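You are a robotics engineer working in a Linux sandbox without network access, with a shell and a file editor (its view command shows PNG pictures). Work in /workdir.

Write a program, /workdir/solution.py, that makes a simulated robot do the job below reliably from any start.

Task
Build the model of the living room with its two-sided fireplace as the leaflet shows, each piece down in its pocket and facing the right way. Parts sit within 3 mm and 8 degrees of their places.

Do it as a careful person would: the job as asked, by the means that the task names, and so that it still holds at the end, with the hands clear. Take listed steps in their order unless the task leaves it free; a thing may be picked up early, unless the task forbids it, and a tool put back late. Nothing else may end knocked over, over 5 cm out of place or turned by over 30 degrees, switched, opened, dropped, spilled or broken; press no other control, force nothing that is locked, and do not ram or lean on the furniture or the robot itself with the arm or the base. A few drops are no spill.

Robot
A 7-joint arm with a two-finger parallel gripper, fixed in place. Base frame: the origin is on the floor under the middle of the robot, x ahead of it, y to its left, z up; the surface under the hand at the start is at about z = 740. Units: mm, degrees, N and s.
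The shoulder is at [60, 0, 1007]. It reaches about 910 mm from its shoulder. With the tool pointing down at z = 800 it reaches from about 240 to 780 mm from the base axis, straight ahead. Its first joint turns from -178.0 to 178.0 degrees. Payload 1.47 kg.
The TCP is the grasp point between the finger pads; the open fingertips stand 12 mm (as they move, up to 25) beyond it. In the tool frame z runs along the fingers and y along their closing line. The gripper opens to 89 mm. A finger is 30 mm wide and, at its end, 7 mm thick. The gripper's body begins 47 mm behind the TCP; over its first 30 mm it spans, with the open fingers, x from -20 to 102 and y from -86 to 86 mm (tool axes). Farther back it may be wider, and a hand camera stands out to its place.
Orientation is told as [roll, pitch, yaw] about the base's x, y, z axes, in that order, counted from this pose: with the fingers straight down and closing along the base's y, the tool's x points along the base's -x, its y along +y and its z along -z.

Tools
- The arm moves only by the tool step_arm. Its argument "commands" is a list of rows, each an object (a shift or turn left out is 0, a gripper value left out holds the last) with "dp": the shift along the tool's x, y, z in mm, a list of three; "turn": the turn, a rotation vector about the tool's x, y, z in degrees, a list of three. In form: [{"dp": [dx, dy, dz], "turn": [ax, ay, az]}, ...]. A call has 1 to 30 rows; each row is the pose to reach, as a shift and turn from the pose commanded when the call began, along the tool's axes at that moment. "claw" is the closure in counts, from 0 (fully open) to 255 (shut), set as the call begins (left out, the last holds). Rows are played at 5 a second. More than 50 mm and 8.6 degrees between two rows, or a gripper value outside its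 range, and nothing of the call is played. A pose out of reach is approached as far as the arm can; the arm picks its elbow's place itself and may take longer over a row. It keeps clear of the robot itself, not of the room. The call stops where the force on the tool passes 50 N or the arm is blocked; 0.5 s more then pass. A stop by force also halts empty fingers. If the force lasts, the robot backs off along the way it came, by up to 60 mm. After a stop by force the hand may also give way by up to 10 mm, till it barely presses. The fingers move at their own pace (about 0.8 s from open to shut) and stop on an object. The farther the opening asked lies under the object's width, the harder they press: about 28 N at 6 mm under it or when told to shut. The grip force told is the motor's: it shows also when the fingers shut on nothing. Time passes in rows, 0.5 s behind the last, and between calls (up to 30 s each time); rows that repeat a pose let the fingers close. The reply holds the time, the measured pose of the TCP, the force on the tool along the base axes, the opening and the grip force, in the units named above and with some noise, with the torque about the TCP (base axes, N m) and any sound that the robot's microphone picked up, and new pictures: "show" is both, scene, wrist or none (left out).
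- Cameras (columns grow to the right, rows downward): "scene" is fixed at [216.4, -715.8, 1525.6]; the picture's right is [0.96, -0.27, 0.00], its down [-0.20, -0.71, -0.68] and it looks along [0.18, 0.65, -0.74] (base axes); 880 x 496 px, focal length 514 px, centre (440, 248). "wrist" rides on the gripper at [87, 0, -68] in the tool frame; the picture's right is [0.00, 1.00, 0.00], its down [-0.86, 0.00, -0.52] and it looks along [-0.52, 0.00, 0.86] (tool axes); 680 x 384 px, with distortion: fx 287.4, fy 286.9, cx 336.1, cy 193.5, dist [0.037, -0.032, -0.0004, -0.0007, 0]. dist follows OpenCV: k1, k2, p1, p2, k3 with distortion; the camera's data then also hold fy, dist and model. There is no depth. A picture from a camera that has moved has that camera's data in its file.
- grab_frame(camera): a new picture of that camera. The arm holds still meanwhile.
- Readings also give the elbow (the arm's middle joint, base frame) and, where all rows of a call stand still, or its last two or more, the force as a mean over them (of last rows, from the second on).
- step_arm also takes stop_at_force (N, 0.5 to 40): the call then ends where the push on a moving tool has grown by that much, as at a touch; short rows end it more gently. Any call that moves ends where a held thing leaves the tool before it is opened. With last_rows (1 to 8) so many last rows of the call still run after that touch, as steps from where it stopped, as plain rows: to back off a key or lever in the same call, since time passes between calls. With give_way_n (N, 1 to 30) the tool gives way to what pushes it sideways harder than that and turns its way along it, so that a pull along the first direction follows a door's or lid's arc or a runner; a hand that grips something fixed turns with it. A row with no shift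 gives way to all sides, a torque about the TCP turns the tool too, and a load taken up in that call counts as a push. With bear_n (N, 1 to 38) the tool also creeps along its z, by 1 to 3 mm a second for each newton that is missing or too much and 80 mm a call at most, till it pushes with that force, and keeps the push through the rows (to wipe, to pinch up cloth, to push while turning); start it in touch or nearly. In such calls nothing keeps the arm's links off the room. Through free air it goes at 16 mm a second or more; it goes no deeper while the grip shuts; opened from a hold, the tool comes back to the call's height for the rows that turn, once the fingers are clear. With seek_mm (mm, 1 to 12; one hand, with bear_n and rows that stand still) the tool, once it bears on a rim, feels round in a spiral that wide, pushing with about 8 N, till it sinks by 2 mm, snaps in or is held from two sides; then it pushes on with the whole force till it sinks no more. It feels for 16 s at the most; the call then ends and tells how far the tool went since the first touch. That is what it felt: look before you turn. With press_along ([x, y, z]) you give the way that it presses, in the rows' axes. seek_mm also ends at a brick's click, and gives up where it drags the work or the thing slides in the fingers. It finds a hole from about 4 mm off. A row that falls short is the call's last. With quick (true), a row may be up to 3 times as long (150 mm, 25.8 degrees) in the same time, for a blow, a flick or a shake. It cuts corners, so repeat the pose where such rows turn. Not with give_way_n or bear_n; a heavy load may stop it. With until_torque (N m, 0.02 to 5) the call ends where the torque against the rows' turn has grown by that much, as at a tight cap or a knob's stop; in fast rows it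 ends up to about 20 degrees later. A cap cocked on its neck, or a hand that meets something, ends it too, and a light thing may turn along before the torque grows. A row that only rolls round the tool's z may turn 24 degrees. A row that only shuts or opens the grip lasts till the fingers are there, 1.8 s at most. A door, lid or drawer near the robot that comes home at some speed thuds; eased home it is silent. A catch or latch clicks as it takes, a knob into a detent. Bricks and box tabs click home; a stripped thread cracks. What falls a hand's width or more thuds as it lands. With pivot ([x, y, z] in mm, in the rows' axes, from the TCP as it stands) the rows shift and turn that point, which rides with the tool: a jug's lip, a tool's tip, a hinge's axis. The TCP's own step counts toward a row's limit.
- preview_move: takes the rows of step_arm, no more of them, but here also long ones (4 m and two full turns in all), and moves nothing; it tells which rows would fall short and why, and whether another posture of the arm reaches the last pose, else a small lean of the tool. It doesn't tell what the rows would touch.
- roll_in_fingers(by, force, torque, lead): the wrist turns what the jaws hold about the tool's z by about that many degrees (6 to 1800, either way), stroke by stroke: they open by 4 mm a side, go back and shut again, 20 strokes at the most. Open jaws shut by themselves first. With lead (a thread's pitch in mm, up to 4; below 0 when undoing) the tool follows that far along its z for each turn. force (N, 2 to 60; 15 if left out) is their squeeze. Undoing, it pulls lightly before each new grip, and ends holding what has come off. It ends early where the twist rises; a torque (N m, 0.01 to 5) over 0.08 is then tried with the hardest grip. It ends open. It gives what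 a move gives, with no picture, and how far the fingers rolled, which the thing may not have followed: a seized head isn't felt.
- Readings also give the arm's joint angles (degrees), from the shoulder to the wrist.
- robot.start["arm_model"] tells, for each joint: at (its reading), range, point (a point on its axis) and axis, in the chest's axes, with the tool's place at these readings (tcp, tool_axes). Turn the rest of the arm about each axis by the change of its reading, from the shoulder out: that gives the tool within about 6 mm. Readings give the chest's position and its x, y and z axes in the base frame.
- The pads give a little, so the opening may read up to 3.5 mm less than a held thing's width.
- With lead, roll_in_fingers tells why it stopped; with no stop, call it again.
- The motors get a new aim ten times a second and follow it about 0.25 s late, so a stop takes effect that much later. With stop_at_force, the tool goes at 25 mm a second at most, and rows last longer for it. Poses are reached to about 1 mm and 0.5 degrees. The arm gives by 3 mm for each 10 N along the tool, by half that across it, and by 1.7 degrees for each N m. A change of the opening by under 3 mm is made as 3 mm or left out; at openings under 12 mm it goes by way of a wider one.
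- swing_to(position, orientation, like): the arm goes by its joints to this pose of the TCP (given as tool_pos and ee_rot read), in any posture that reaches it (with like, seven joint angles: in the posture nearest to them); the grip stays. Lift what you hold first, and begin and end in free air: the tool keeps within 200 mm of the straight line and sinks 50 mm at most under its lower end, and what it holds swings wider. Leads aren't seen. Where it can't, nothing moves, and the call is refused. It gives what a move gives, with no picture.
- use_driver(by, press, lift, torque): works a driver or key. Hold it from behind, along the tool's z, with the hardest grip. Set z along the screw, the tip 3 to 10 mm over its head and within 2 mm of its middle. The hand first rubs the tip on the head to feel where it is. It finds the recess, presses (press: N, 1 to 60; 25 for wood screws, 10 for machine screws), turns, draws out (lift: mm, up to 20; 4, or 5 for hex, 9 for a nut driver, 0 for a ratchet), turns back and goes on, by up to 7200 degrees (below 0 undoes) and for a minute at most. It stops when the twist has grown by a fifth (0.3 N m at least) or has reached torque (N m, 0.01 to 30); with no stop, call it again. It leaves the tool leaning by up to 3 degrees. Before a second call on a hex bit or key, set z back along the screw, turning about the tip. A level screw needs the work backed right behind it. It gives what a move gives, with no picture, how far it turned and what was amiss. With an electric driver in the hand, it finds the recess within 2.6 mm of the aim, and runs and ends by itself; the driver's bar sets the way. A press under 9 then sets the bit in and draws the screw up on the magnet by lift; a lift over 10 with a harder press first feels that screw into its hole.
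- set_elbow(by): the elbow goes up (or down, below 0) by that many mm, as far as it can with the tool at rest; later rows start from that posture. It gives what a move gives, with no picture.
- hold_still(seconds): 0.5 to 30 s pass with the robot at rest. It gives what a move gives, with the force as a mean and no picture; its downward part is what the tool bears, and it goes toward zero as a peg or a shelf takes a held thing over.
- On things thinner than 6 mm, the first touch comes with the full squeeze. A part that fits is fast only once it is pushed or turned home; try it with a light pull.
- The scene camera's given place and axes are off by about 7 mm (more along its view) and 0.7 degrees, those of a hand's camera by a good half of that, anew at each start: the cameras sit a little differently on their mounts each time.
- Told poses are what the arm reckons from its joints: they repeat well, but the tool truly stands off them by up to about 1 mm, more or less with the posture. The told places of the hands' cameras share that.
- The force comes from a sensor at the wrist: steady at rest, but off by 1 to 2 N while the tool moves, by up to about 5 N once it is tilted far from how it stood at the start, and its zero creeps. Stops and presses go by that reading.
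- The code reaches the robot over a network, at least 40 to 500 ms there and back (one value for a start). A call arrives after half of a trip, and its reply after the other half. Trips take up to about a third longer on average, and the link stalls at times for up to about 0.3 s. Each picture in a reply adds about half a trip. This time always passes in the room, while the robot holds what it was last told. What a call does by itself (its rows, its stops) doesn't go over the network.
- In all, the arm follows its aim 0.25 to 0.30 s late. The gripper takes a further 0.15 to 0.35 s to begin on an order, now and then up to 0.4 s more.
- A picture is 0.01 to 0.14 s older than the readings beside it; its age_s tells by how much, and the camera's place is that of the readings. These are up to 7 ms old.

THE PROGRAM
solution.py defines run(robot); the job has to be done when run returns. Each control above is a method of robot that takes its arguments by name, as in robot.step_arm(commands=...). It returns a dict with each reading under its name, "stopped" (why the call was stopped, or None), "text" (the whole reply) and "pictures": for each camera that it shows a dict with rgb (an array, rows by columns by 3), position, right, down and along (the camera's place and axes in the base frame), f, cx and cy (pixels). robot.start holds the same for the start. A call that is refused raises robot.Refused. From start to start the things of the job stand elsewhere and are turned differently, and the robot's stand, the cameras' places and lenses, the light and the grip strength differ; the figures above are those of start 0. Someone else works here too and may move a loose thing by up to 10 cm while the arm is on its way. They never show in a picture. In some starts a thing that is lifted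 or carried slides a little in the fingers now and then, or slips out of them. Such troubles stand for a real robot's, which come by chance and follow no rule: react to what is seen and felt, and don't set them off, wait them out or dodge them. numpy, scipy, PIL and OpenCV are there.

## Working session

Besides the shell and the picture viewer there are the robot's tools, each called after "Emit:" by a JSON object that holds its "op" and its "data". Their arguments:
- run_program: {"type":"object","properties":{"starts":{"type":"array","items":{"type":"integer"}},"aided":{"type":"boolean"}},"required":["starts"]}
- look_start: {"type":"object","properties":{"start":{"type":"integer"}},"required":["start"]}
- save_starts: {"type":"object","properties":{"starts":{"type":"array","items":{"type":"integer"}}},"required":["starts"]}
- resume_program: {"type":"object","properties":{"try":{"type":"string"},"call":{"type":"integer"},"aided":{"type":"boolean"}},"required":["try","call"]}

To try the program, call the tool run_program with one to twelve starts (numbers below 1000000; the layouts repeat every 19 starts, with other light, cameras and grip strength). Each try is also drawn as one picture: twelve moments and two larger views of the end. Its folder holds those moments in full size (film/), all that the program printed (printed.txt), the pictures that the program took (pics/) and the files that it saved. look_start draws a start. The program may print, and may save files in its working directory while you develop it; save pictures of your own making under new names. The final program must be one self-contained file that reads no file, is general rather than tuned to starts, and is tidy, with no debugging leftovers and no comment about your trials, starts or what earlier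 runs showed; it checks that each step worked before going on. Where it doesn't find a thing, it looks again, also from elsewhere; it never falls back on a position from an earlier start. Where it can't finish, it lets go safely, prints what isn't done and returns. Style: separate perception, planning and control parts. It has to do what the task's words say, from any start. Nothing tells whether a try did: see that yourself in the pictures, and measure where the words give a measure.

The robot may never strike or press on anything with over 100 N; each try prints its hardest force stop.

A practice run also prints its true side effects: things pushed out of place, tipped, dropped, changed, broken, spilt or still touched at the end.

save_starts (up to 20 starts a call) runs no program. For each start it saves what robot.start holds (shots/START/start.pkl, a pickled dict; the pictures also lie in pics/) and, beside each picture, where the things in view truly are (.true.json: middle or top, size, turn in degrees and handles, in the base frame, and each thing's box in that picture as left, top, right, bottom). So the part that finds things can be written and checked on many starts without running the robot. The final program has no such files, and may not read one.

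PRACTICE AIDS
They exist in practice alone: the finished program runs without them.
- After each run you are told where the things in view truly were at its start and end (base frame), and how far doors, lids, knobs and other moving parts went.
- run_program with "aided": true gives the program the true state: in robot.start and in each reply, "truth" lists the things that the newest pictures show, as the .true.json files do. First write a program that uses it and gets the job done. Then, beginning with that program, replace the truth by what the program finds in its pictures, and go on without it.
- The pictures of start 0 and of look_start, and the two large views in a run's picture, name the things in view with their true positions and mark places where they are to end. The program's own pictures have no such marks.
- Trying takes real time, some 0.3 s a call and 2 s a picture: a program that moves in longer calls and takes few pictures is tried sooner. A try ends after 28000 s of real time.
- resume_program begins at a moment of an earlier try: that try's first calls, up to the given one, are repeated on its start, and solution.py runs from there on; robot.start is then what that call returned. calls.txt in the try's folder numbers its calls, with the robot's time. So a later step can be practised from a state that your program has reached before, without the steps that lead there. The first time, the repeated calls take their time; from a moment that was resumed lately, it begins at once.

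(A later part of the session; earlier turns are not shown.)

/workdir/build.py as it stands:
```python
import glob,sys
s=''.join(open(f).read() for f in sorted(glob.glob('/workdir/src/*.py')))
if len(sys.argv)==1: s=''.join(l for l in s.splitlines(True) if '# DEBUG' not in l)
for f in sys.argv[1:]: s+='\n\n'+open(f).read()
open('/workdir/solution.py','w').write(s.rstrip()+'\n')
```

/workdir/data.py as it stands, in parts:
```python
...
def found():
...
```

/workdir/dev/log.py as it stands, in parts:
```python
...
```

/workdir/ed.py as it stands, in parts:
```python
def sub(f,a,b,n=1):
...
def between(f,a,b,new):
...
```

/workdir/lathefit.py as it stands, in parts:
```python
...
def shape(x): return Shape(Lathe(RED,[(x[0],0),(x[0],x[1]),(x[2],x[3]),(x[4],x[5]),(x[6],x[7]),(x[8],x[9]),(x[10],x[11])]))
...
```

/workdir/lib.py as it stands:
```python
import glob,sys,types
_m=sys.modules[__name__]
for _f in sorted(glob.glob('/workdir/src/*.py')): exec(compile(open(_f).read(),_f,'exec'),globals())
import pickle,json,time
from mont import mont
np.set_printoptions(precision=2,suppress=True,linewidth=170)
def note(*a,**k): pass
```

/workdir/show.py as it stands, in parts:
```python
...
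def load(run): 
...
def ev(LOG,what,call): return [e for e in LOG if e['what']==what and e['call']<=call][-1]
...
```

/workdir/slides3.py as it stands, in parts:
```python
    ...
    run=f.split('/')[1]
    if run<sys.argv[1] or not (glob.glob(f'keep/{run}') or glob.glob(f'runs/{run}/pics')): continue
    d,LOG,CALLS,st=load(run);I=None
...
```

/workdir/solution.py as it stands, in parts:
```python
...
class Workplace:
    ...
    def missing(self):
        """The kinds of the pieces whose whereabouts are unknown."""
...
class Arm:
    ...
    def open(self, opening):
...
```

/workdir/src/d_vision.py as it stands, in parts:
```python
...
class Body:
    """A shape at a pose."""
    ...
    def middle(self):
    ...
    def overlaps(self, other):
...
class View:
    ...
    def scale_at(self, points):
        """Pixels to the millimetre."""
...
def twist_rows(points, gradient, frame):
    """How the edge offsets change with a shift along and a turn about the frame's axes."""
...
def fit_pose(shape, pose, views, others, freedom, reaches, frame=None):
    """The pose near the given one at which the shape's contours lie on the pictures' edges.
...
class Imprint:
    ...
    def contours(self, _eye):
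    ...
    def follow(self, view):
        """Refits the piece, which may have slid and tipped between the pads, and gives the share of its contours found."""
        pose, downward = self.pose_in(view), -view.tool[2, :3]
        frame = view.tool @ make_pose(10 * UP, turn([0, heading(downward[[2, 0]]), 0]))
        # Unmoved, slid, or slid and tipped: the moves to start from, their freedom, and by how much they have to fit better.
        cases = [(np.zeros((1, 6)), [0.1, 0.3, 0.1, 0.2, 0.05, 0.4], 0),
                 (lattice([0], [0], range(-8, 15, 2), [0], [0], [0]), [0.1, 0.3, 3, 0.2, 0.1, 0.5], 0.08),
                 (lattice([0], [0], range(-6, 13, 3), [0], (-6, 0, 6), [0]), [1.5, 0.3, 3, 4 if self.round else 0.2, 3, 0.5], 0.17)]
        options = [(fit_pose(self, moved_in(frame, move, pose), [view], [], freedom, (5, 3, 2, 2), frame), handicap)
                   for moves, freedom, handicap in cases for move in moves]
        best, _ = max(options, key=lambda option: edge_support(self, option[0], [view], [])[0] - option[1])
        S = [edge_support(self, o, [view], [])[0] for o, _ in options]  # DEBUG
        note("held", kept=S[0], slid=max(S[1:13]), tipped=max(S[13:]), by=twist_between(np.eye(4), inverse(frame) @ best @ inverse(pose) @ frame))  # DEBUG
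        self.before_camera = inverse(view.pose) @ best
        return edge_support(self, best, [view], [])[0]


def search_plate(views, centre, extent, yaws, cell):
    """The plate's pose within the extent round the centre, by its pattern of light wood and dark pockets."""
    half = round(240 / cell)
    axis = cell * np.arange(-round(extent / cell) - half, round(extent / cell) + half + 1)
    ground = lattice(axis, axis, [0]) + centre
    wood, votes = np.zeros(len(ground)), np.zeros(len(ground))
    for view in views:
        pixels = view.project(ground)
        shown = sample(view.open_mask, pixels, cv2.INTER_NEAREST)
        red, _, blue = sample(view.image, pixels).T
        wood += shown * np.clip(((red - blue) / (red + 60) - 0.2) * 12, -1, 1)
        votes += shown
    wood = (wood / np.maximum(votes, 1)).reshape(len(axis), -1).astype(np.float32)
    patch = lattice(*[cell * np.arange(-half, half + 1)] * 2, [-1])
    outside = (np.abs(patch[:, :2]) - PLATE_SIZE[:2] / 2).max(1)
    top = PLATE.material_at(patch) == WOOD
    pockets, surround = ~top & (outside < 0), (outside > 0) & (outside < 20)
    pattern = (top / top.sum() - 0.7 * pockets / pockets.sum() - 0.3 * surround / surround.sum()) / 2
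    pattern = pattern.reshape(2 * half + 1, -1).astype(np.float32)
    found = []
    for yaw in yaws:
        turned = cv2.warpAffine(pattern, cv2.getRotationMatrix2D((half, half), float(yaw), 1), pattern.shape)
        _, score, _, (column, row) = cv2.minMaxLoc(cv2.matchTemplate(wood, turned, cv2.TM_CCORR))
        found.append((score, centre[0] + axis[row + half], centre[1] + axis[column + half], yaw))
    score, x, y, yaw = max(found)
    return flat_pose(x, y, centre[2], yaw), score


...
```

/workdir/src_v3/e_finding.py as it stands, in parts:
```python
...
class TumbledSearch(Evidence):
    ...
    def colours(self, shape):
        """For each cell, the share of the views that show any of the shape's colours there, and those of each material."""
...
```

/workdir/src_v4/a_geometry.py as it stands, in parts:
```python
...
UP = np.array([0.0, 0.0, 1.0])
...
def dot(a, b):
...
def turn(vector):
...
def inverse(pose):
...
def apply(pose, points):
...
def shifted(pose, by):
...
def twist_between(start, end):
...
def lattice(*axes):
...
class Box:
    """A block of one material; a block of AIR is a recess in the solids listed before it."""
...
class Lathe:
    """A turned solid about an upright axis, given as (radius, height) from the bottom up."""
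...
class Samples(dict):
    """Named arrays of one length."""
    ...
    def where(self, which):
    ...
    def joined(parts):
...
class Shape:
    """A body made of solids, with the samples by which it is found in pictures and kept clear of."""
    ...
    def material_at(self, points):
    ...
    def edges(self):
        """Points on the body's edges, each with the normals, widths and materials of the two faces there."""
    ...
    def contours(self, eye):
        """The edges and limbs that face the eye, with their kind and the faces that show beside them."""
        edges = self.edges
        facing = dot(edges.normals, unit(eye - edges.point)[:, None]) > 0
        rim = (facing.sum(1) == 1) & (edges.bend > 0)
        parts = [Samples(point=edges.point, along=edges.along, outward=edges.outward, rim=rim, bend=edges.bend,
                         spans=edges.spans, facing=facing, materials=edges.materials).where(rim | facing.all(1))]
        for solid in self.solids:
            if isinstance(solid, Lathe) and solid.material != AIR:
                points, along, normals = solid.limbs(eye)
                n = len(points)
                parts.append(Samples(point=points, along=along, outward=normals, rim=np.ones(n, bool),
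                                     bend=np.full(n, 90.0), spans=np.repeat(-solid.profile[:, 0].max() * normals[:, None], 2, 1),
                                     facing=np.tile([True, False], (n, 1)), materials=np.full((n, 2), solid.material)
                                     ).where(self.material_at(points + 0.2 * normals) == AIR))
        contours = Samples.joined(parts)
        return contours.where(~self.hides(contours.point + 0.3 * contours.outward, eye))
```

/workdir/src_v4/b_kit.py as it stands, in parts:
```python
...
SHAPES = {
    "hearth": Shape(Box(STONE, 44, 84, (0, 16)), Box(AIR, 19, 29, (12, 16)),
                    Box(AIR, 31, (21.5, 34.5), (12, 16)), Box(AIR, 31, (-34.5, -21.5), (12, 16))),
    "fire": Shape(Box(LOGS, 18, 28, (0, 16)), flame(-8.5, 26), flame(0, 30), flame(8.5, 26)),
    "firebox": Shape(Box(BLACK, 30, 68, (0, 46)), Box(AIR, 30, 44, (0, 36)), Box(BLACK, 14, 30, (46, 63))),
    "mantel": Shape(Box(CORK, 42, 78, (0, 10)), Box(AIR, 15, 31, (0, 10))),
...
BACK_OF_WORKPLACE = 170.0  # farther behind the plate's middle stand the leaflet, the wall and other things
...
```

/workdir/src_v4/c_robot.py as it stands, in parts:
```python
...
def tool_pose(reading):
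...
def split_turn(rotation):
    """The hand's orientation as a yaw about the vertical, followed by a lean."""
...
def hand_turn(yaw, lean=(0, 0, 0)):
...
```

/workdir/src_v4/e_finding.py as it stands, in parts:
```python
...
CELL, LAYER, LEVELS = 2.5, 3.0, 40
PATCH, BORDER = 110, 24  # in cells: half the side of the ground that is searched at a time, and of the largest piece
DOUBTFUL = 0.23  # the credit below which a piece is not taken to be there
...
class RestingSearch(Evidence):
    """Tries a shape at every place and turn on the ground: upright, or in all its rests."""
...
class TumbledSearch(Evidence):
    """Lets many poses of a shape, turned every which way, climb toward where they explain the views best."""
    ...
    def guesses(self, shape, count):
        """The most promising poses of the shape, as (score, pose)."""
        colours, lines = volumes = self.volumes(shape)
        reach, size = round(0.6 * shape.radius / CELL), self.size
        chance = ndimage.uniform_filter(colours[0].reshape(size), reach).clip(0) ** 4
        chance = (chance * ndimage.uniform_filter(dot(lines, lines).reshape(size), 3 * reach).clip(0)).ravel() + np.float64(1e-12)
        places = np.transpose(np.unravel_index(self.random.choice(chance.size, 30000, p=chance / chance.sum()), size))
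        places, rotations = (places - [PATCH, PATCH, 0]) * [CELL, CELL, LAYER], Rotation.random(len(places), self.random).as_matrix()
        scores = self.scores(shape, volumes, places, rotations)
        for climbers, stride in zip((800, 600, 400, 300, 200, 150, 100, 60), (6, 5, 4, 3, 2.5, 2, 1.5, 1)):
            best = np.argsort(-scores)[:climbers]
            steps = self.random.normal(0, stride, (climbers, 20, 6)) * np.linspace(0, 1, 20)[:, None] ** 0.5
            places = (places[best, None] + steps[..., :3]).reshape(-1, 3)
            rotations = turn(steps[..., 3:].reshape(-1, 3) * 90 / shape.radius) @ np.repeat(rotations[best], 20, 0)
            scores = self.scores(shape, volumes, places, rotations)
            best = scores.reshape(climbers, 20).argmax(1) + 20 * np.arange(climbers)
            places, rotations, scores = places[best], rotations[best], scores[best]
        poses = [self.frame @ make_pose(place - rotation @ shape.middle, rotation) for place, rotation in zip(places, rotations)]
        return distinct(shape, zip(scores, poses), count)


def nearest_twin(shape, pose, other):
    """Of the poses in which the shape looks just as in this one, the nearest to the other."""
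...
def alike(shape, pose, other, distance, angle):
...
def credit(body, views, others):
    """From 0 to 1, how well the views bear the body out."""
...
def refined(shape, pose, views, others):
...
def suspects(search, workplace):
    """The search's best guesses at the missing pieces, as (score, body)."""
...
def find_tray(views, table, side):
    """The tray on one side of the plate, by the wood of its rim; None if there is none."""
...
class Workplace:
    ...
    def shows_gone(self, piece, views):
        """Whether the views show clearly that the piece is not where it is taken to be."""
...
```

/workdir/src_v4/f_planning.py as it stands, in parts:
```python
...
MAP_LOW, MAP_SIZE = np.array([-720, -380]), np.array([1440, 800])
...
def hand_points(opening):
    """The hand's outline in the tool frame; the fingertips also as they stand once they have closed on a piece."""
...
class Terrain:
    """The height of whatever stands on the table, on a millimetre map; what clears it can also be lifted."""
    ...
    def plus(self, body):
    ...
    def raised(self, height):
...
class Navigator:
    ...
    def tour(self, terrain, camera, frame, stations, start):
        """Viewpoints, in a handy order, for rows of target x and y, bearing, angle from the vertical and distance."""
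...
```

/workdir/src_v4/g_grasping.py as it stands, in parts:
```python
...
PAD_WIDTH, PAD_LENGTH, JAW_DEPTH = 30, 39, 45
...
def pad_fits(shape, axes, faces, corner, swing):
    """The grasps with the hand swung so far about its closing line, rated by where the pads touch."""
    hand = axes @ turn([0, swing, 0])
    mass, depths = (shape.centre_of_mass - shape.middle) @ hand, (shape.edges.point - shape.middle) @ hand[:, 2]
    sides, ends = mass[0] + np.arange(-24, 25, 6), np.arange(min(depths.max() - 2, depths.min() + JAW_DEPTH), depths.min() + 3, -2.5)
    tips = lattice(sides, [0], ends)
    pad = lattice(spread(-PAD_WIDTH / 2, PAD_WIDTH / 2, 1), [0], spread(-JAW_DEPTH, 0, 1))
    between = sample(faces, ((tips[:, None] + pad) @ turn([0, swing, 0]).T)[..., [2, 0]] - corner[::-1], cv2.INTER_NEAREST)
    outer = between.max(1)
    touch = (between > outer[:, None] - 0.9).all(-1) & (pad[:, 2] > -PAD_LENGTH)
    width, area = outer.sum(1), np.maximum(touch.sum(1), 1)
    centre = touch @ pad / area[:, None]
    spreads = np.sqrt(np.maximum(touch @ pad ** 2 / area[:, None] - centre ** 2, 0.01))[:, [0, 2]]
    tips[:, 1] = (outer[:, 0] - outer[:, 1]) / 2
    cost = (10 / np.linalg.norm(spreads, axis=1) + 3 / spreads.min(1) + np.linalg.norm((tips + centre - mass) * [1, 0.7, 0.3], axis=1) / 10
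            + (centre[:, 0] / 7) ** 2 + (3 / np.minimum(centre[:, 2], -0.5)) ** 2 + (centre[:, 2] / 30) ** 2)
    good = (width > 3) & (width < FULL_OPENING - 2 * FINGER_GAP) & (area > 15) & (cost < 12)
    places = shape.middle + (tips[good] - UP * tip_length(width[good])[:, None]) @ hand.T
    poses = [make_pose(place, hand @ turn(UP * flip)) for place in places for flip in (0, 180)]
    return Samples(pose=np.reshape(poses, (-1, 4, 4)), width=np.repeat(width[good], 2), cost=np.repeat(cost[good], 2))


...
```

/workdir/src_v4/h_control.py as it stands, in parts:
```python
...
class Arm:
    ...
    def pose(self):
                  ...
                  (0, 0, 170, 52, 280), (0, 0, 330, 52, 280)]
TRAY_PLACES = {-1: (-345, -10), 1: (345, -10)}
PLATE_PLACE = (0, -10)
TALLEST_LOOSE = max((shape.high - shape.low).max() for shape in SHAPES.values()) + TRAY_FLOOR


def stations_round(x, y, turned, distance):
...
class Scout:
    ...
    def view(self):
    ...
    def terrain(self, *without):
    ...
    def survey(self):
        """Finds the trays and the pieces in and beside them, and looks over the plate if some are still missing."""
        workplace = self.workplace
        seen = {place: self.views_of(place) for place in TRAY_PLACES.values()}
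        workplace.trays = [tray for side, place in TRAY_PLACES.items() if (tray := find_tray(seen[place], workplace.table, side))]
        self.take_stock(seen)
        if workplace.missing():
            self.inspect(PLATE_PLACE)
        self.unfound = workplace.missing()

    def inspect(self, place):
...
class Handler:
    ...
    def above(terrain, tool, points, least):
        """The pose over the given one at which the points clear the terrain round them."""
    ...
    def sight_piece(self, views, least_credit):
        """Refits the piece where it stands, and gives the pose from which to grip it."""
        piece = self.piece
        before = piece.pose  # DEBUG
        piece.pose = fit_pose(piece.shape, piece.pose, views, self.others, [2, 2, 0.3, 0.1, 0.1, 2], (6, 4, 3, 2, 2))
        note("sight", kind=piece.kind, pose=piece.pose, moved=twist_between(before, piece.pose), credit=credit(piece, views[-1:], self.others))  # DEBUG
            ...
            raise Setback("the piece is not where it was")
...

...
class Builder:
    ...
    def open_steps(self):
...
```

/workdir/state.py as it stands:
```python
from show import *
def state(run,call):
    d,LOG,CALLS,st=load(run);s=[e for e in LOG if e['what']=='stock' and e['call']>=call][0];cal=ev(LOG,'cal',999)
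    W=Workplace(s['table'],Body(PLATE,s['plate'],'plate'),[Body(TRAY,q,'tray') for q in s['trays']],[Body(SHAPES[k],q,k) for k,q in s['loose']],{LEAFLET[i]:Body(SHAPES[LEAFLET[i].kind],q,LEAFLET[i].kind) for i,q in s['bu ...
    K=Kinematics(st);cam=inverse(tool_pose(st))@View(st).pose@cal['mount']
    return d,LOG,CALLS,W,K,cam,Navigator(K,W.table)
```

View /workdir/v/a.png

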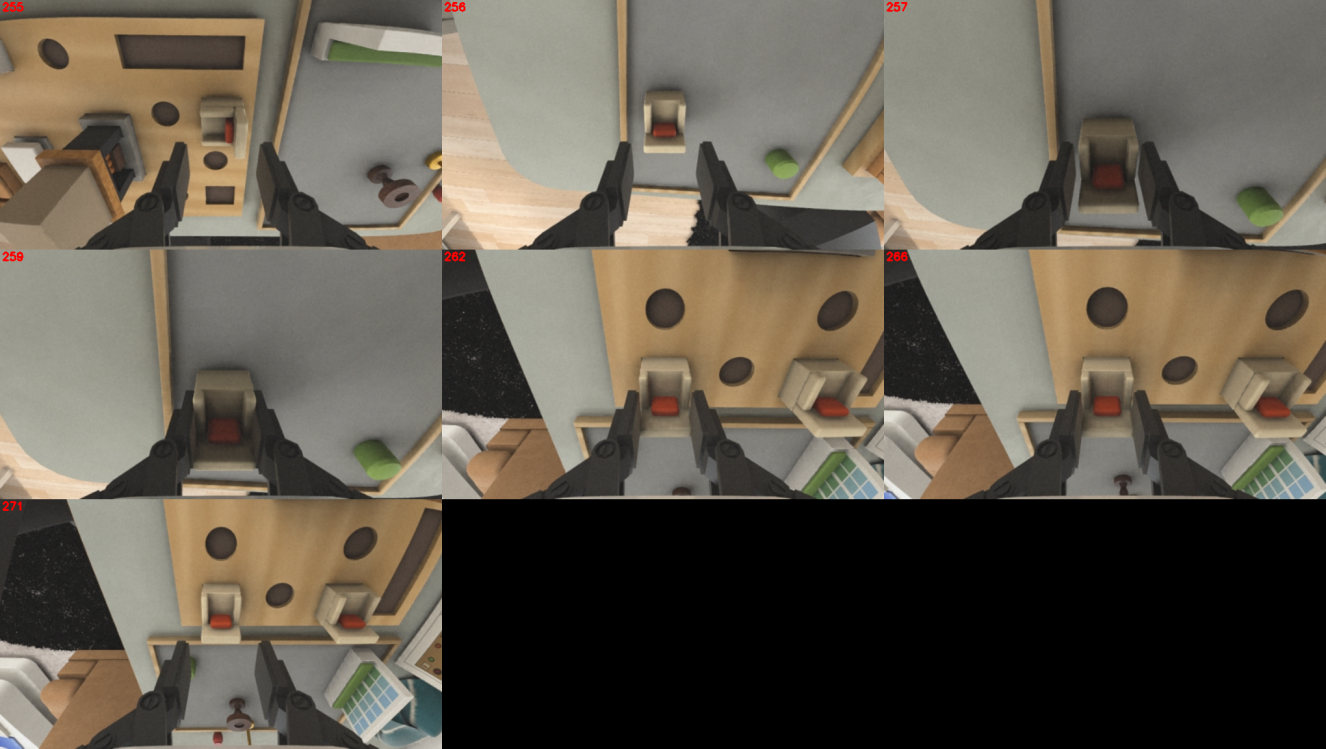

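```bash
cd /workdir && export OMP_NUM_THREADS=1 OPENBLAS_NUM_THREADS=1; python3 - <<'E'
from ed import *
sub('d_vision.py',"range(-8, 15, 2), [0], [0], [0])","range(-8, 35, 2), [0], [0], [0])")
sub('d_vision.py',"range(-6, 13, 3), [0], (-6, 0, 6)","range(-6, 34, 3), [0], (-6, 0, 6)")
sub('d_vision.py',"slid=max(S[1:13]), tipped=max(S[13:])","slid=max(S[1:23]), tipped=max(S[23:])")
E
sed -i 's/if run<sys.argv\[1\] or not/if run[:3] not in sys.argv[1:] or not/' slides3.py
(timeout 560 python3 slides3.py 022 023 024 > o1/s1.txt 2>&1 &) ; timeout 560 python3 slides3.py 025 026 | cut -c1-110; sleep 5; cut -c1-110 o1/s1.txt
```

```text
025 206 105 chimney 0.50 0.79 0.80 [-0. -0.  5.  0.  0.  0.] old 5.0
025 206 147 seat 0.34 0.65 0.79 [ 1.   0.1  3.7 -0.1 -3.8 -0.1] old 3.6
025 206 232 television 0.43 0.66 0.67 [-0.  -0.   3.2  0.  -0.   0. ] old 3.2
025 207 150 seat 0.36 0.85 0.86 [-0.   0.2  4.8  0.  -0.   0.1] old 4.8
025 207 163 media unit 0.44 0.93 0.93 [-0.   0.1  1.5 -0.  -0.   0. ] old 1.4
025 207 379 vase 0.17 0.78 0.78 [ 0.  -0.   3.7 -0.   0.  -0. ] old 3.7
025 207 405 lamp 0.50 0.84 0.85 [-0.  -0.1  1.4  0.1 -0.   0. ] old 1.4
025 208 290 plant 0.19 0.44 0.84 [ 0.1  0.4 -1.2  4.8 -0.  -0. ] old -1.1
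025 208 338 plant 0.63 0.63 0.82 [ 0.2  0.1 -0.3  0.9 -1.6 -0. ] old -0.0
025 209 270 armchair 0.67 0.68 0.85 [ 0.5 -0.  -0.4 -0.  -3.5 -0. ] old 0.0
025 210 225 armchair 0.34 0.85 0.85 [ 0.   0.   3.6 -0.   0.   0.1] old 3.6
026 212 35 hearth 0.13 0.90 0.94 [-0.   0.1  4.4  0.   0.1 -0.1] old 
026 212 314 vase 0.29 0.80 0.81 [ 0.  -0.1  3.3  0.   0.   0. ] old 
026 214 111 mantel 0.16 0.82 0.91 [-0.3 -0.   4.2 -0.   0.7  0.3] old 
026 214 193 coffee table 0.20 0.83 0.87 [ 0.  -0.   2.5 -0.  -0.   0.1] old 
026 214 238 armchair 0.28 0.73 0.78 [-0.  -0.   5.4  0.  -0.  -0.2] old 
026 215 128 chimney 0.39 0.84 0.85 [ 0.  -0.   3.7  0.   0.   0. ] old 
026 215 242 armchair 0.25 0.78 0.81 [ 0.   0.   5.3  0.   0.  -0. ] old 
026 215 272 ottoman 0.04 0.84 0.85 [-0.   0.  -3.2  0.  -0.  -0. ] old 
026 216 199 television 0.35 0.67 0.67 [ 0.   0.1  6.2  0.  -0.   0. ] old 
026 216 265 pedestal 0.19 0.71 0.73 [-0.  -0.  -4.2  0.   0.  -0. ] old 
026 217 273 armchair 0.35 0.81 0.83 [ 0.  -0.1  5.   0.  -0.  -0.2] old 
026 219 111 chimney 0.36 0.85 0.86 [-0.   0.1  4.9  0.   0.  -0.1] old 
026 219 249 armchair 0.38 0.80 0.81 [ 0.   0.   2.3  0.   0.  -0.1] old 
026 219 262 armchair 0.14 0.68 0.84 [-1.6  0.  25.2  0.  -1.6 -0.1] old 
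026 219 341 lamp 0.34 0.85 0.85 [ 0.  -0.   4.4 -0.1  0.   0. ] old 
026 220 88 mantel 0.43 0.58 0.91 [ 0.6  0.1  1.7 -0.  -4.4  0. ] old 
845 0.3565935493220944
022 103 180 television 0.48 0.64 0.66 [ 0.  -0.   4.6  0.  -0.   0. ] old 4.6
022 103 255 ottoman 0.07 0.81 0.81 [-0.  -0.  -2.4  0.  -0.   0. ] old -2.4
022 103 267 pedestal 0.16 0.76 0.78 [-0.  0. -5. -0.  0.  0.] old -0.0
023 108 62 firebox 0.20 0.79 0.81 [-0.   0.   4.3  0.  -0.   0. ] old 4.3
023 108 108 corner 0.30 0.74 0.80 [-0.  -0.   2.  -0.  -0.   0.1] old 2.0
023 113 223 armchair 0.35 0.76 0.82 [-0.  -0.   4.7  0.  -0.  -0.1] old 4.8
023 113 302 window 0.68 0.96 0.97 [-0.  -0.   6.9 -0.2 -0.   0. ] old 7.1
023 114 77 firebox 0.48 0.68 0.70 [-0.   0.1  4.3 -0.1 -0.   0.2] old 4.4
023 114 277 ottoman 0.07 0.76 0.76 [-0.  -0.  -1.7 -0.  -0.  -0. ] old -1.7
023 118 86 chimney 0.37 0.87 0.87 [ 0.  -0.1  3.4 -0.  -0.   0.1] old 3.4
023 118 140 seat 0.36 0.76 0.83 [-0.   0.1  6.2  0.   0.  -0. ] old 6.2
```

```bash
cd /workdir && export OMP_NUM_THREADS=1 OPENBLAS_NUM_THREADS=1; tail -4 o1/s1.txt | cut -c1-110; cat > ins.py <<'E'
from show import *
from collections import defaultdict
R=defaultdict(list);F=[]
for f in sorted(glob.glob('runs/0*/log.pkl')):
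    run=f.split('/')[1]
    if run<sys.argv[1]: continue
    d,LOG,CALLS,st=load(run);cur=None
    for e in LOG:
        if e['what']=='plan': cur=[];R[e['kind']].append(cur)
        if e['what']=='insert': cur.append((e['first'],e['left']))
    F.append(max(np.linalg.norm(c[2]['force']) for c in CALLS))
for k,v in R.items():
    v=[c for c in v if c];left=np.array([c[-1][1] for c in v]);print(f"{k:13} n={len(v)} eased={sum(c[0][0]>1.2 for c in v)} retried={[len(c) for c in v if len(c)>1]} left {np.percentile(left,[0,50,100]).round(1)}")
print(np.round(F))
E
python3 ins.py 022
```

```text
023 114 77 firebox 0.48 0.68 0.70 [-0.   0.1  4.3 -0.1 -0.   0.2] old 4.4
023 114 277 ottoman 0.07 0.76 0.76 [-0.  -0.  -1.7 -0.  -0.  -0. ] old -1.7
023 118 86 chimney 0.37 0.87 0.87 [ 0.  -0.1  3.4 -0.  -0.   0.1] old 3.4
023 118 140 seat 0.36 0.76 0.83 [-0.   0.1  6.2  0.   0.  -0. ] old 6.2
hearth        n=43 eased=14 retried=[] left [-0.9 -0.4  0.4]
fire          n=43 eased=12 retried=[] left [-0.7 -0.2  0.6]
firebox       n=43 eased=28 retried=[2, 2, 6, 2, 3, 2] left [-1.2 -0.6 -0.1]
mantel        n=43 eased=25 retried=[4, 2] left [-1.1 -0.5  1.1]
chimney       n=43 eased=12 retried=[2, 2, 4] left [-1.  -0.5  0.1]
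corner        n=43 eased=5 retried=[] left [-0.5  0.   0.7]
seat          n=86 eased=19 retried=[7] left [-0.6  0.1  2. ]
media unit    n=42 eased=7 retried=[] left [-0.7 -0.1  0.6]
coffee table  n=42 eased=8 retried=[] left [-1.  -0.3  0.3]
television    n=42 eased=2 retried=[] left [-0.7 -0.2  0.5]
armchair      n=84 eased=12 retried=[2] left [-0.6  0.   0.8]
ottoman       n=85 eased=9 retried=[] left [-0.6 -0.1  0.7]
pedestal      n=42 eased=8 retried=[] left [-0.6 -0.1  0.6]
vase          n=42 eased=0 retried=[] left [-0.   0.5  1. ]
window        n=43 eased=18 retried=[] left [-0.3  0.1  1.6]
lamp          n=42 eased=14 retried=[] left [-0.9  0.1  0.5]
plant         n=43 eased=4 retried=[8] left [-0.6  0.3  3.7]
[6. 7. 4. 6. 5. 7. 5. 4. 5. 6. 6. 6. 5. 5. 7. 5. 7. 5. 6. 7. 5. 5. 6. 4. 7. 6. 7. 5. 6. 6. 6. 7. 5. 7. 5. 5. 6. 5. 6. 6. 5. 4. 6.]
```

```bash
cd /workdir && python3 build.py && (python3 -m pyflakes solution.py 2>&1 | head -3); cat > unused.py <<'E'
import ast,re,collections
s=open('solution.py').read();t=ast.parse(s)
words=collections.Counter(re.findall(r'[A-Za-z_]\w*',re.sub(r'""".*?"""|#[^\n]*','',s,flags=re.S)))
for n in ast.walk(t):
    if isinstance(n,(ast.FunctionDef,ast.ClassDef)) and words[n.name]<2 and not n.name.startswith('__'): print('def',n.name)
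    if isinstance(n,ast.alias) and words[n.asname or n.name]<2: print('import',n.name)
    if isinstance(n,ast.Attribute) and isinstance(n.ctx,ast.Store) and words[n.attr]<2: print('attr',n.attr)
    if isinstance(n,ast.FunctionDef):
        st={x.id for x in ast.walk(n) if isinstance(x,ast.Name) and isinstance(x.ctx,ast.Store)}|{a.arg for a in n.args.args}
        ld={x.id for x in ast.walk(n) if isinstance(x,ast.Name) and isinstance(x.ctx,ast.Load)}
        u={x for x in st-ld if not x.startswith('_') and x!='self'}
        if u: print('local',n.name,u)
for n in t.body:
    if isinstance(n,ast.Assign):
        for x in ast.walk(n.targets[0]):
            if isinstance(x,ast.Name) and words[x.id]<2: print('const',x.id)
L=[len(l) for l in s.splitlines()];print(len(L),'lines; >120:',sum(l>120 for l in L),'>130:',sum(l>130 for l in L),'max',max(L))
print(re.findall(r'note\(|DEBUG|pickle|open\(\S*[\'"]',s))
E
python3 unused.py
```

```text
python3.13: No module named pyflakes
def run
2222 lines; >120: 67 >130: 15 max 139
[]
```

```bash
cd /workdir && export OMP_NUM_THREADS=1 OPENBLAS_NUM_THREADS=1; cat > ins2.py <<'E'
from show import *
from collections import defaultdict
R=defaultdict(list)
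for f in sorted(glob.glob('runs/0*/log.pkl')):
    run=f.split('/')[1]
    if run<sys.argv[1]: continue
    d,LOG,CALLS,st=load(run)
    for i,e in enumerate(LOG):
        if e['what']=='insert' and e['left']<1.5:
            g=[x for x in LOG[:i] if x['what']=='grip'][-1];p=[x for x in LOG[:i] if x['what']=='place'][-1]
            tool=tool_pose(CALLS[e['call']-1][2]);piece=tool@g['grip'];sh=SHAPES[e['kind']]
            tw=twist_between(nearest_twin(sh,p['place'],piece),piece);Rt=hand_turn(split_turn(tool[:3,:3])[0])
            R[e['kind']].append(np.r_[(tw[:3]@Rt)[:2],(tw[:3]@p['plate'][:3,:3])[:2],tw[5]])
for k,v in R.items(): print(f'{k:13}','tool xy, plate xy, yaw',np.mean(v,0).round(2),np.std(v,0).round(2))
E
python3 ins2.py 022; sed -n '12,$p' o1/s1.txt | cut -c1-110
```

```text
hearth        tool xy, plate xy, yaw [-0.14 -0.04 -0.04 -0.14  0.02] [0.39 0.27 0.27 0.39 0.16]
fire          tool xy, plate xy, yaw [-0.05  0.09  0.07 -0.06 -0.02] [0.35 0.29 0.29 0.35 0.17]
firebox       tool xy, plate xy, yaw [-0.47  0.03 -0.08 -0.09  0.  ] [0.39 0.52 0.61 0.5  0.18]
mantel        tool xy, plate xy, yaw [-0.1  -0.04 -0.09 -0.05  0.01] [0.5  0.34 0.29 0.53 0.14]
chimney       tool xy, plate xy, yaw [ 0.07 -0.17 -0.07  0.18  0.04] [0.48 0.28 0.25 0.48 0.22]
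corner        tool xy, plate xy, yaw [ 0.04 -0.01 -0.03  0.04 -0.01] [0.27 0.3  0.29 0.28 0.16]
seat          tool xy, plate xy, yaw [ 0.02 -0.04 -0.03 -0.04 -0.03] [0.31 0.33 0.3  0.34 0.16]
media unit    tool xy, plate xy, yaw [ 0.04  0.13 -0.06  0.15  0.02] [0.27 0.29 0.27 0.28 0.17]
coffee table  tool xy, plate xy, yaw [-0.26 -0.12  0.26 -0.12  0.03] [0.31 0.29 0.31 0.29 0.19]
television    tool xy, plate xy, yaw [ 0.04 -0.02  0.01  0.11  0.  ] [0.29 0.36 0.29 0.35 0.18]
armchair      tool xy, plate xy, yaw [-0.01 -0.03 -0.01  0.04 -0.01] [0.33 0.25 0.32 0.26 0.16]
ottoman       tool xy, plate xy, yaw [ 0.    0.01 -0.01  0.04 -0.  ] [0.35 0.3  0.32 0.33 0.  ]
pedestal      tool xy, plate xy, yaw [-0.06  0.07  0.06 -0.06 -0.  ] [0.41 0.29 0.31 0.39 0.  ]
vase          tool xy, plate xy, yaw [ 0.16 -0.02  0.02  0.15 -0.  ] [0.28 0.33 0.32 0.29 0.  ]
window        tool xy, plate xy, yaw [-0.1   0.17 -0.02 -0.13  0.01] [0.23 0.33 0.25 0.35 0.17]
lamp          tool xy, plate xy, yaw [-0.07 -0.06 -0.04 -0.08 -0.  ] [0.47 0.46 0.45 0.48 0.  ]
plant         tool xy, plate xy, yaw [0.04 0.04 0.   0.09 0.  ] [0.36 0.35 0.33 0.36 0.  ]
024 115 77 firebox 0.65 0.69 0.85 [-0.2  0.  -0.2 -0.   1.9  0. ] old -0.0
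024 115 78 firebox 0.62 0.71 0.92 [ 0.4 -0.   0.1 -0.  -1.9 -0. ] old 0.0
```

```bash
cd /workdir && awk 'length>126 && !/# DEBUG/ {print FILENAME":"FNR": "$0}' src/*.py | sed 's/src\///'
```

```text
a_geometry.py:287:         alike = [np.mean(self.material_at(inside @ turn(UP * angle)) == self.material_at(inside)) > 0.96 for angle in (37, 180)]
a_geometry.py:356:                                      bend=np.full(n, 90.0), spans=np.repeat(-solid.profile[:, 0].max() * normals[:, None], 2, 1),
b_kit.py:46:     "window": Shape(Box(WHITE, 104, 26, (0, 24)), Box(WHITE, 104, (3, 13), (24, 76)), Box(LAWN, 98.5, (-12.5, 3), (24, 26.5), 1.5),
b_kit.py:49:     "plant": Shape(Lathe(NAVY, [(12, 0), (12, 23), (10, 24)]), Lathe(LEAF, [(8.5, 24), (12, 28.5), (13.3, 37), (9, 48.5), (0.5, 55)])),
b_kit.py:73: TABLE_TOP = Shape(Box(LAMINATE, 1200, (-215, BACK_OF_WORKPLACE + 20), (-20, 0)), step=4.0)  # its free part, round the plate's middle
d_vision.py:188:         rows, step = twist_rows(apply(pose, edges.point), edges.gradient, shifted(frame, frame[:3, :3] @ twist[:3])), np.zeros(6)
d_vision.py:217:         marks["point"] = marks.point + found.gradient * (found.offset / dot(found.gradient, found.gradient))[:, None] @ pose[:3, :3]
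d_vision.py:234:                  (lattice([0], [0], range(-6, 34, 3), [0], (-6, 0, 6), [0]), [1.5, 0.3, 3, 4 if self.round else 0.2, 3, 0.5], 0.17)]
e_finding.py:105:         self.images = [cv2.GaussianBlur(view.image, (0, 0), 0.5 * CELL * view.scale_at(frame[:3, 3]).clip(0.5, 2)) for view in views]
e_finding.py:219:         chance = (chance * ndimage.uniform_filter(dot(lines, lines).reshape(size), 3 * reach).clip(0)).ravel() + np.float64(1e-12)
e_finding.py:221:         places, rotations = (places - [PATCH, PATCH, 0]) * [CELL, CELL, LAYER], Rotation.random(len(places), self.random).as_matrix()
e_finding.py:231:         poses = [self.frame @ make_pose(place - rotation @ shape.middle, rotation) for place, rotation in zip(places, rotations)]
e_finding.py:307:     bodies = [Body(body.shape, refined(body.shape, body.pose, views, workplace.bodies()), body.kind) for score, body in guesses
e_finding.py:446:                 guesses = suspects(RestingSearch(views, frame, self), self) + suspects(TumbledSearch(views, frame, self), self)
f_planning.py:71:         cells = np.clip(x, 0, MAP_SIZE[0] - 1).astype(np.int32) * MAP_SIZE[1] + np.clip(y, 0, MAP_SIZE[1] - 1).astype(np.int32)
g_grasping.py:22:     sides, ends = mass[0] + np.arange(-24, 25, 6), np.arange(min(depths.max() - 2, depths.min() + JAW_DEPTH), depths.min() + 3, -2.5)
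g_grasping.py:32:     cost = (10 / np.linalg.norm(spreads, axis=1) + 3 / spreads.min(1) + np.linalg.norm((tips + centre - mass) * [1, 0.7, 0.3], axis=1) / 10
g_grasping.py:47:             found += [pad_fits(shape, axes, faces, corner, swing) for swing in (range(135, 226, 15) if from_above else range(0, 360, 15))]
g_grasping.py:145:         return Transfer(self.piece, options.pose[best], options.width[best], source.pose[best], target.pose[best], costs[best], remainder)
g_grasping.py:162:         return [flat_pose(*spot, yaw + heading(spot) + 45 * count) @ rest for rest in rests for count, spot in enumerate(spots)
g_grasping.py:173:         onward = np.array([self.link(options, stop, goal).cost + 3 if upright(pose) else np.inf for pose, stop in zip(stops, rated)])
g_grasping.py:222:     distances = {piece: np.linalg.norm(crowded - piece.middle, axis=1).min() for piece in movable if piece not in strays + candidates}
h_control.py:222:         workplace.trays = [tray for side, place in TRAY_PLACES.items() if (tray := find_tray(seen[place], workplace.table, side))]
h_control.py:264:             points = np.vstack([(points + slide * UP) @ turn([0, swing, 0]) for slide in (0, 20) for swing in range(-90, 91, 10)])
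h_control.py:284:         hover = self.above(self.terrain.plus(piece), self.transfer.source @ self.transfer.grasp, hand_points(self.opening), 60)
h_control.py:289:         if check_neighbours and any(self.workplace.shows_gone(other, views) for other in self.workplace.loose if other is not piece):
h_control.py:395:         piece.pose = fit_pose(piece.shape, piece.pose, [self.scout.view()], self.others, [2, 2, 0.1, 0.1, 0.1, 3], (6, 4, 3, 2, 2))
h_control.py:494:         print(f"Stopped: {setback}. Not in place: {', '.join(step.kind for step in builder.open_steps()) or 'nothing known'}.")
```

```bash
cd /workdir && export OMP_NUM_THREADS=1 OPENBLAS_NUM_THREADS=1; rm -rf src_v4; cp -r src src_v4; python3 - <<'E'
from ed import *
sub('a_geometry.py',"""        alike = [np.mean(self.material_at(inside @ turn(UP * angle)) == self.material_at(inside)) > 0.96 for angle in (37, 180)]
        return 0 if alike[0] else 2 if alike[1] else 1""","""        materials = self.material_at(inside)
        same = [np.mean(self.material_at(inside @ turn(UP * angle)) == materials) > 0.96 for angle in (37, 180)]
        return 0 if same[0] else 2 if same[1] else 1""")
between('a_geometry.py',"                n = len(points)\n","        contours = Samples.joined(parts)\n        return contours.where(~self.hides","""                n, spans = len(points), np.repeat(-solid.profile[:, 0].max() * normals[:, None], 2, 1)
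                limbs = Samples(point=points, along=along, outward=normals, rim=np.ones(n, bool), bend=np.full(n, 90.0),
                                spans=spans, facing=np.tile([True, False], (n, 1)), materials=np.full((n, 2), solid.material))
                parts.append(limbs.where(self.material_at(points + 0.2 * normals) == AIR))
""")
sub('b_kit.py',"(24, 76)), Box(LAWN","(24, 76)),\n                    Box(LAWN")
sub('b_kit.py',"(10, 24)]), Lathe(LEAF","(10, 24)]),\n                   Lathe(LEAF")
sub('b_kit.py',"TABLE_TOP = Shape(Box(LAMINATE, 1200, (-215, BACK_OF_WORKPLACE + 20), (-20, 0)), step=4.0)  # its free part, round the plate's middle","# The free part of the table, round the plate's middle.\nTABLE_TOP = Shape(Box(LAMINATE, 1200, (-215, BACK_OF_WORKPLACE + 20), (-20, 0)), step=4.0)")
sub('d_vision.py',"        rows, step = twist_rows(apply(pose, edges.point), edges.gradient, shifted(frame, frame[:3, :3] @ twist[:3])), np.zeros(6)","        rows = twist_rows(apply(pose, edges.point), edges.gradient, shifted(frame, frame[:3, :3] @ twist[:3]))\n        step = np.zeros(6)")
sub('d_vision.py',"""        marks["point"] = marks.point + found.gradient * (found.offset / dot(found.gradient, found.gradient))[:, None] @ pose[:3, :3]""","""        onto_edges = found.gradient * (found.offset / dot(found.gradient, found.gradient))[:, None]
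        marks["point"] = marks.point + onto_edges @ pose[:3, :3]""")
between('d_vision.py',"        # Unmoved, slid, or slid and tipped","        options = [(fit_pose(self, moved_in","""        slides = lattice([0], [0], range(-8, 35, 2), [0], [0], [0])
        tips = lattice([0], [0], range(-6, 34, 3), [0], (-6, 0, 6), [0])
        # Unmoved, slid, or slid and tipped: the moves to start from, their freedom, and by how much they have to fit better.
        cases = [(np.zeros((1, 6)), [0.1, 0.3, 0.1, 0.2, 0.05, 0.4], 0),
                 (slides, [0.1, 0.3, 3, 0.2, 0.1, 0.5], 0.08),
                 (tips, [1.5, 0.3, 3, 4 if self.round else 0.2, 3, 0.5], 0.17)]
""")
sub('e_finding.py',"        self.images = [cv2.GaussianBlur(view.image, (0, 0), 0.5 * CELL * view.scale_at(frame[:3, 3]).clip(0.5, 2)) for view in views]","        self.images = [cv2.GaussianBlur(view.image, (0, 0), 0.5 * CELL * view.scale_at(frame[:3, 3]).clip(0.5, 2))\n                       for view in views]")
sub('e_finding.py',"""        chance = ndimage.uniform_filter(colours[0].reshape(size), reach).clip(0) ** 4
        chance = (chance * ndimage.uniform_filter(dot(lines, lines).reshape(size), 3 * reach).clip(0)).ravel() + np.float64(1e-12)""","""        chance = ndimage.uniform_filter(colours[0].reshape(size), reach).clip(0) ** 4
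        chance *= ndimage.uniform_filter(dot(lines, lines).reshape(size), 3 * reach).clip(0)
        chance = chance.ravel() + np.float64(1e-12)""")
sub('e_finding.py',"        places, rotations = (places - [PATCH, PATCH, 0]) * [CELL, CELL, LAYER], Rotation.random(len(places), self.random).as_matrix()","        places = (places - [PATCH, PATCH, 0]) * [CELL, CELL, LAYER]\n        rotations = Rotation.random(len(places), self.random).as_matrix()")
sub('e_finding.py',"rotation @ shape.middle, rotation) for place, rotation in zip(places, rotations)]","rotation @ shape.middle, rotation)\n                 for place, rotation in zip(places, rotations)]")
sub('e_finding.py',"""    bodies = [Body(body.shape, refined(body.shape, body.pose, views, workplace.bodies()), body.kind) for score, body in guesses
              if not any(better > 1.7 * score and body.overlaps(rival) for better, rival in guesses)]""","""    unbeaten = [body for score, body in guesses
                if not any(better > 1.7 * score and body.overlaps(rival) for better, rival in guesses)]
    bodies = [Body(body.shape, refined(body.shape, body.pose, views, workplace.bodies()), body.kind) for body in unbeaten]""")
sub('e_finding.py',"                guesses = suspects(RestingSearch(views, frame, self), self) + suspects(TumbledSearch(views, frame, self), self)","                guesses = suspects(RestingSearch(views, frame, self), self)\n                guesses += suspects(TumbledSearch(views, frame, self), self)")
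sub('f_planning.py',"        cells = np.clip(x, 0, MAP_SIZE[0] - 1).astype(np.int32) * MAP_SIZE[1] + np.clip(y, 0, MAP_SIZE[1] - 1).astype(np.int32)","        rows, columns = (np.clip(values, 0, size - 1).astype(np.int32) for values, size in zip((x, y), MAP_SIZE))\n        cells = rows * MAP_SIZE[1] + columns")
sub('g_grasping.py',"""    sides, ends = mass[0] + np.arange(-24, 25, 6), np.arange(min(depths.max() - 2, depths.min() + JAW_DEPTH), depths.min() + 3, -2.5)
    tips = lattice(sides, [0], ends)""","""    deepest = min(depths.max() - 2, depths.min() + JAW_DEPTH)
    tips = lattice(mass[0] + np.arange(-24, 25, 6), [0], np.arange(deepest, depths.min() + 3, -2.5))""")
between('g_grasping.py',"    cost = (10 / np.linalg.norm(spreads","    good = (width > 3)","""    narrow = 10 / np.linalg.norm(spreads, axis=1) + 3 / spreads.min(1)
    lopsided = np.linalg.norm((tips + centre - mass) * [1, 0.7, 0.3], axis=1) / 10
    at_pad_edge = (centre[:, 0] / 7) ** 2 + (3 / np.minimum(centre[:, 2], -0.5)) ** 2 + (centre[:, 2] / 30) ** 2
    cost = narrow + lopsided + at_pad_edge
""")
sub('g_grasping.py',"    found = []\n    for axes in","    found, swings = [], range(135, 226, 15) if from_above else range(0, 360, 15)\n    for axes in")
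sub('g_grasping.py',"for swing in (range(135, 226, 15) if from_above else range(0, 360, 15))]","for swing in swings]")
sub('g_grasping.py',"options.width[best], source.pose[best], target.pose[best], costs[best], remainder)","options.width[best], source.pose[best], target.pose[best],\n                        costs[best], remainder)")
sub('g_grasping.py',"45 * count) @ rest for rest in rests for count, spot in enumerate(spots)\n","45 * count) @ rest\n                for rest in rests for count, spot in enumerate(spots)\n")
sub('g_grasping.py',"else np.inf for pose, stop in zip(stops, rated)])","else np.inf\n                           for pose, stop in zip(stops, rated)])")
sub('g_grasping.py',"axis=1).min() for piece in movable if piece not in strays + candidates}","axis=1).min()\n                 for piece in movable if piece not in strays + candidates}")
sub('h_control.py',"        workplace.trays = [tray for side, place in TRAY_PLACES.items() if (tray := find_tray(seen[place], workplace.table, side))]","        trays = [find_tray(seen[place], workplace.table, side) for side, place in TRAY_PLACES.items()]\n        workplace.trays = list(filter(None, trays))")
sub('h_control.py',"@ turn([0, swing, 0]) for slide in (0, 20)","@ turn([0, swing, 0])\n                                for slide in (0, 20)")
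sub('h_control.py',"""        piece = self.piece
        hover = self.above(self.terrain.plus(piece), self.transfer.source @ self.transfer.grasp, hand_points(self.opening), 60)""","""        piece, planned = self.piece, self.transfer.source @ self.transfer.grasp
        hover = self.above(self.terrain.plus(piece), planned, hand_points(self.opening), 60)""")
sub('h_control.py',"        if check_neighbours and any(self.workplace.shows_gone(other, views) for other in self.workplace.loose if other is not piece):","        neighbours = [other for other in self.workplace.loose if other is not piece]\n        if check_neighbours and any(self.workplace.shows_gone(other, views) for other in neighbours):")
sub('h_control.py',"""        piece = self.piece
        piece.pose = fit_pose(piece.shape, piece.pose, [self.scout.view()], self.others, [2, 2, 0.1, 0.1, 0.1, 3], (6, 4, 3, 2, 2))
        if credit(piece, [self.scout.view()], self.others) < DOUBTFUL:""","""        piece, views = self.piece, [self.scout.view()]
        piece.pose = fit_pose(piece.shape, piece.pose, views, self.others, [2, 2, 0.1, 0.1, 0.1, 3], (6, 4, 3, 2, 2))
        if credit(piece, views, self.others) < DOUBTFUL:""")
sub('h_control.py',"""        print(f"Stopped: {setback}. Not in place: {', '.join(step.kind for step in builder.open_steps()) or 'nothing known'}.")""","""        print(f"Stopped: {setback}. Not in place: {', '.join(step.kind for step in builder.open_steps())}.")""")
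E
head -5 src/a_geometry.py; python3 build.py; python3 unused.py; time python3 det.py 3 2>&1 | tail -3 | cut -c1-200; cat rests.py | head -20
```

```text
import copy
import itertools
from collections import Counter
from contextlib import suppress
from dataclasses import dataclass, field
def run
2245 lines; >120: 41 >130: 0 max 126
[]
   firebox U 0.61 0.57 s0.62 tilt 0.0 
   vase T 0.69 0.69 s0.81 tilt 88.2 [-0.2  0.2  1.9  3.3  4.  -0. ]
MB 374
from plan_test import *
i=int(sys.argv[1]);only=sys.argv[2:]
kin,cam,W=world(i);done=set()
for step in LEAFLET:
    b=[b for b in W.loose if b.kind==step.kind][0];p0=b.pose
    if b.kind not in done and (not only or b.kind in only):
      for rest in b.shape.rests[1:]:
        b.pose=flat_pose(*apply(p0,b.shape.middle)[:2],W.ground(p0[:3,3]),heading(p0[:3,0]))@rest;out=[];t=time.time()
        for hop in range(5):
            tr=GraspPlanner(kin,cam,W,[],b,()).toward(step)
            if not tr: out.append('NONE');break
            o=grasps(b.shape,False);gc=o.cost[np.abs(o.pose-tr.grasp).sum((1,2)).argmin()]
            if tr.step: break
            out.append(f"{tr.cost:.1f} g{gc:.1f} w{tr.width:.0f} {angle_between((tr.source@tr.grasp)[:3,2],-UP):.0f}>{angle_between((tr.target@tr.grasp)[:3,2],-UP):.0f}")
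            b.pose=tr.target
        print(b.kind,rest[2,:3].round(1),' | '.join(out),f'{time.time()-t:.0f}s',flush=True)
    done.add(b.kind);W.loose.remove(b);b.pose=W.place(step);W.built[step]=b
real	0m38.910s
user	0m38.582s
sys	0m0.385s
```

```bash
cd /workdir && export OMP_NUM_THREADS=1 OPENBLAS_NUM_THREADS=1; cat > far.py <<'E'
from show import *
X=[]
for f in sorted(glob.glob('runs/0*/log.pkl')):
    run=f.split('/')[1]
    if run[:3] not in ('022','023','025','026'): continue
    d,LOG,CALLS,st=load(run);T=inverse(ev(LOG,'stock',60)['table'])
    P=np.array([apply(T@e['pose'],SHAPES[e['kind']].middle) for e in LOG if e['what']=='candidate' and e['taken'] and e['call']<35])
    X.append([P[:,0].min(),P[:,0].max(),P[:,1].min(),P[:,1].max()])
X=np.array(X);print(X.min(0).round(),X.max(0).round())
E
python3 far.py; cat > t.py <<'E'
from state import *
for run in ['025_start20%d'%i for i in range(1,10)]+['026_start21%d'%i for i in range(1,10)]:
    d,LOG,CALLS,W,K,cam,N=state(run,40)
    T=Terrain(W.table,W.bodies()).raised(W.table[2,3]+TALLEST_LOOSE)
    print(run,[len(N.tour(T,cam,W.table,stations_round(x,-10,0,280),tool_pose(CALLS[30][2]))) for x in(-490,490)],end='; ')
E
python3 t.py
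```

```text
[-471.  416. -161.   98.] [-393.  472. -130.  133.]
025_start201 [7, 7]; 025_start202 [7, 7]; 025_start203 [7, 7]; 025_start204 [7, 7]; 025_start205 [7, 7]; 025_start206 [7, 7]; 025_start207 [7, 7]; 025_start208 [7, 7]; 025_start209 [7, 7]; 026_start211 [7, 7]; 026_start212 [7, 6]; 026_start213 [7, 7]; 026_start214 [7, 7]; 026_start215 [7, 7]; 026_start216 [7, 7]; 026_start217 [7, 7]; 026_start218 [7, 7]; 026_start219 [7, 7]; 
```

```bash
cd /workdir && export OMP_NUM_THREADS=1 OPENBLAS_NUM_THREADS=1; python3 - <<'E'
from ed import *
sub('h_control.py',"PLATE_PLACE = (0, -10)\n","PLATE_PLACE = (0, -10)\nOUTER_PLACES = [(-430, -10), (430, -10)]\n")
sub('h_control.py','''and looks over the plate if some are still missing."""''','''and looks elsewhere while some are still missing."""''')
sub('h_control.py',"""        if workplace.missing():
            self.inspect(PLATE_PLACE)
        self.unfound""","""        for place in (PLATE_PLACE, *OUTER_PLACES):
            if workplace.missing():
                self.inspect(place)
        self.unfound""")
sub('h_control.py',"TRAY_PLACES = {","# The places to look at, from the plate's middle and in its axes.\nTRAY_PLACES = {")
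E
python3 build.py; python3 unused.py; python3 rests.py 3 lamp ottoman | cut -c1-150; python3 build.py dev/log.py
```

```text
def run
2248 lines; >120: 41 >130: 0 max 126
[]
ottoman [0. 1. 0.] 13.5 g4.8 w27 30>60 3s
ottoman [ 0.  0. -1.] 11.2 g5.0 w27 60>30 | 11.4 g4.8 w27 30>60 12s
lamp [0. 1. 0.] 13.9 g8.4 w24 30>60 4s
lamp [ 0.  0. -1.] 14.0 g8.8 w25 45>45 | 11.4 g6.0 w25 60>30 20s
```

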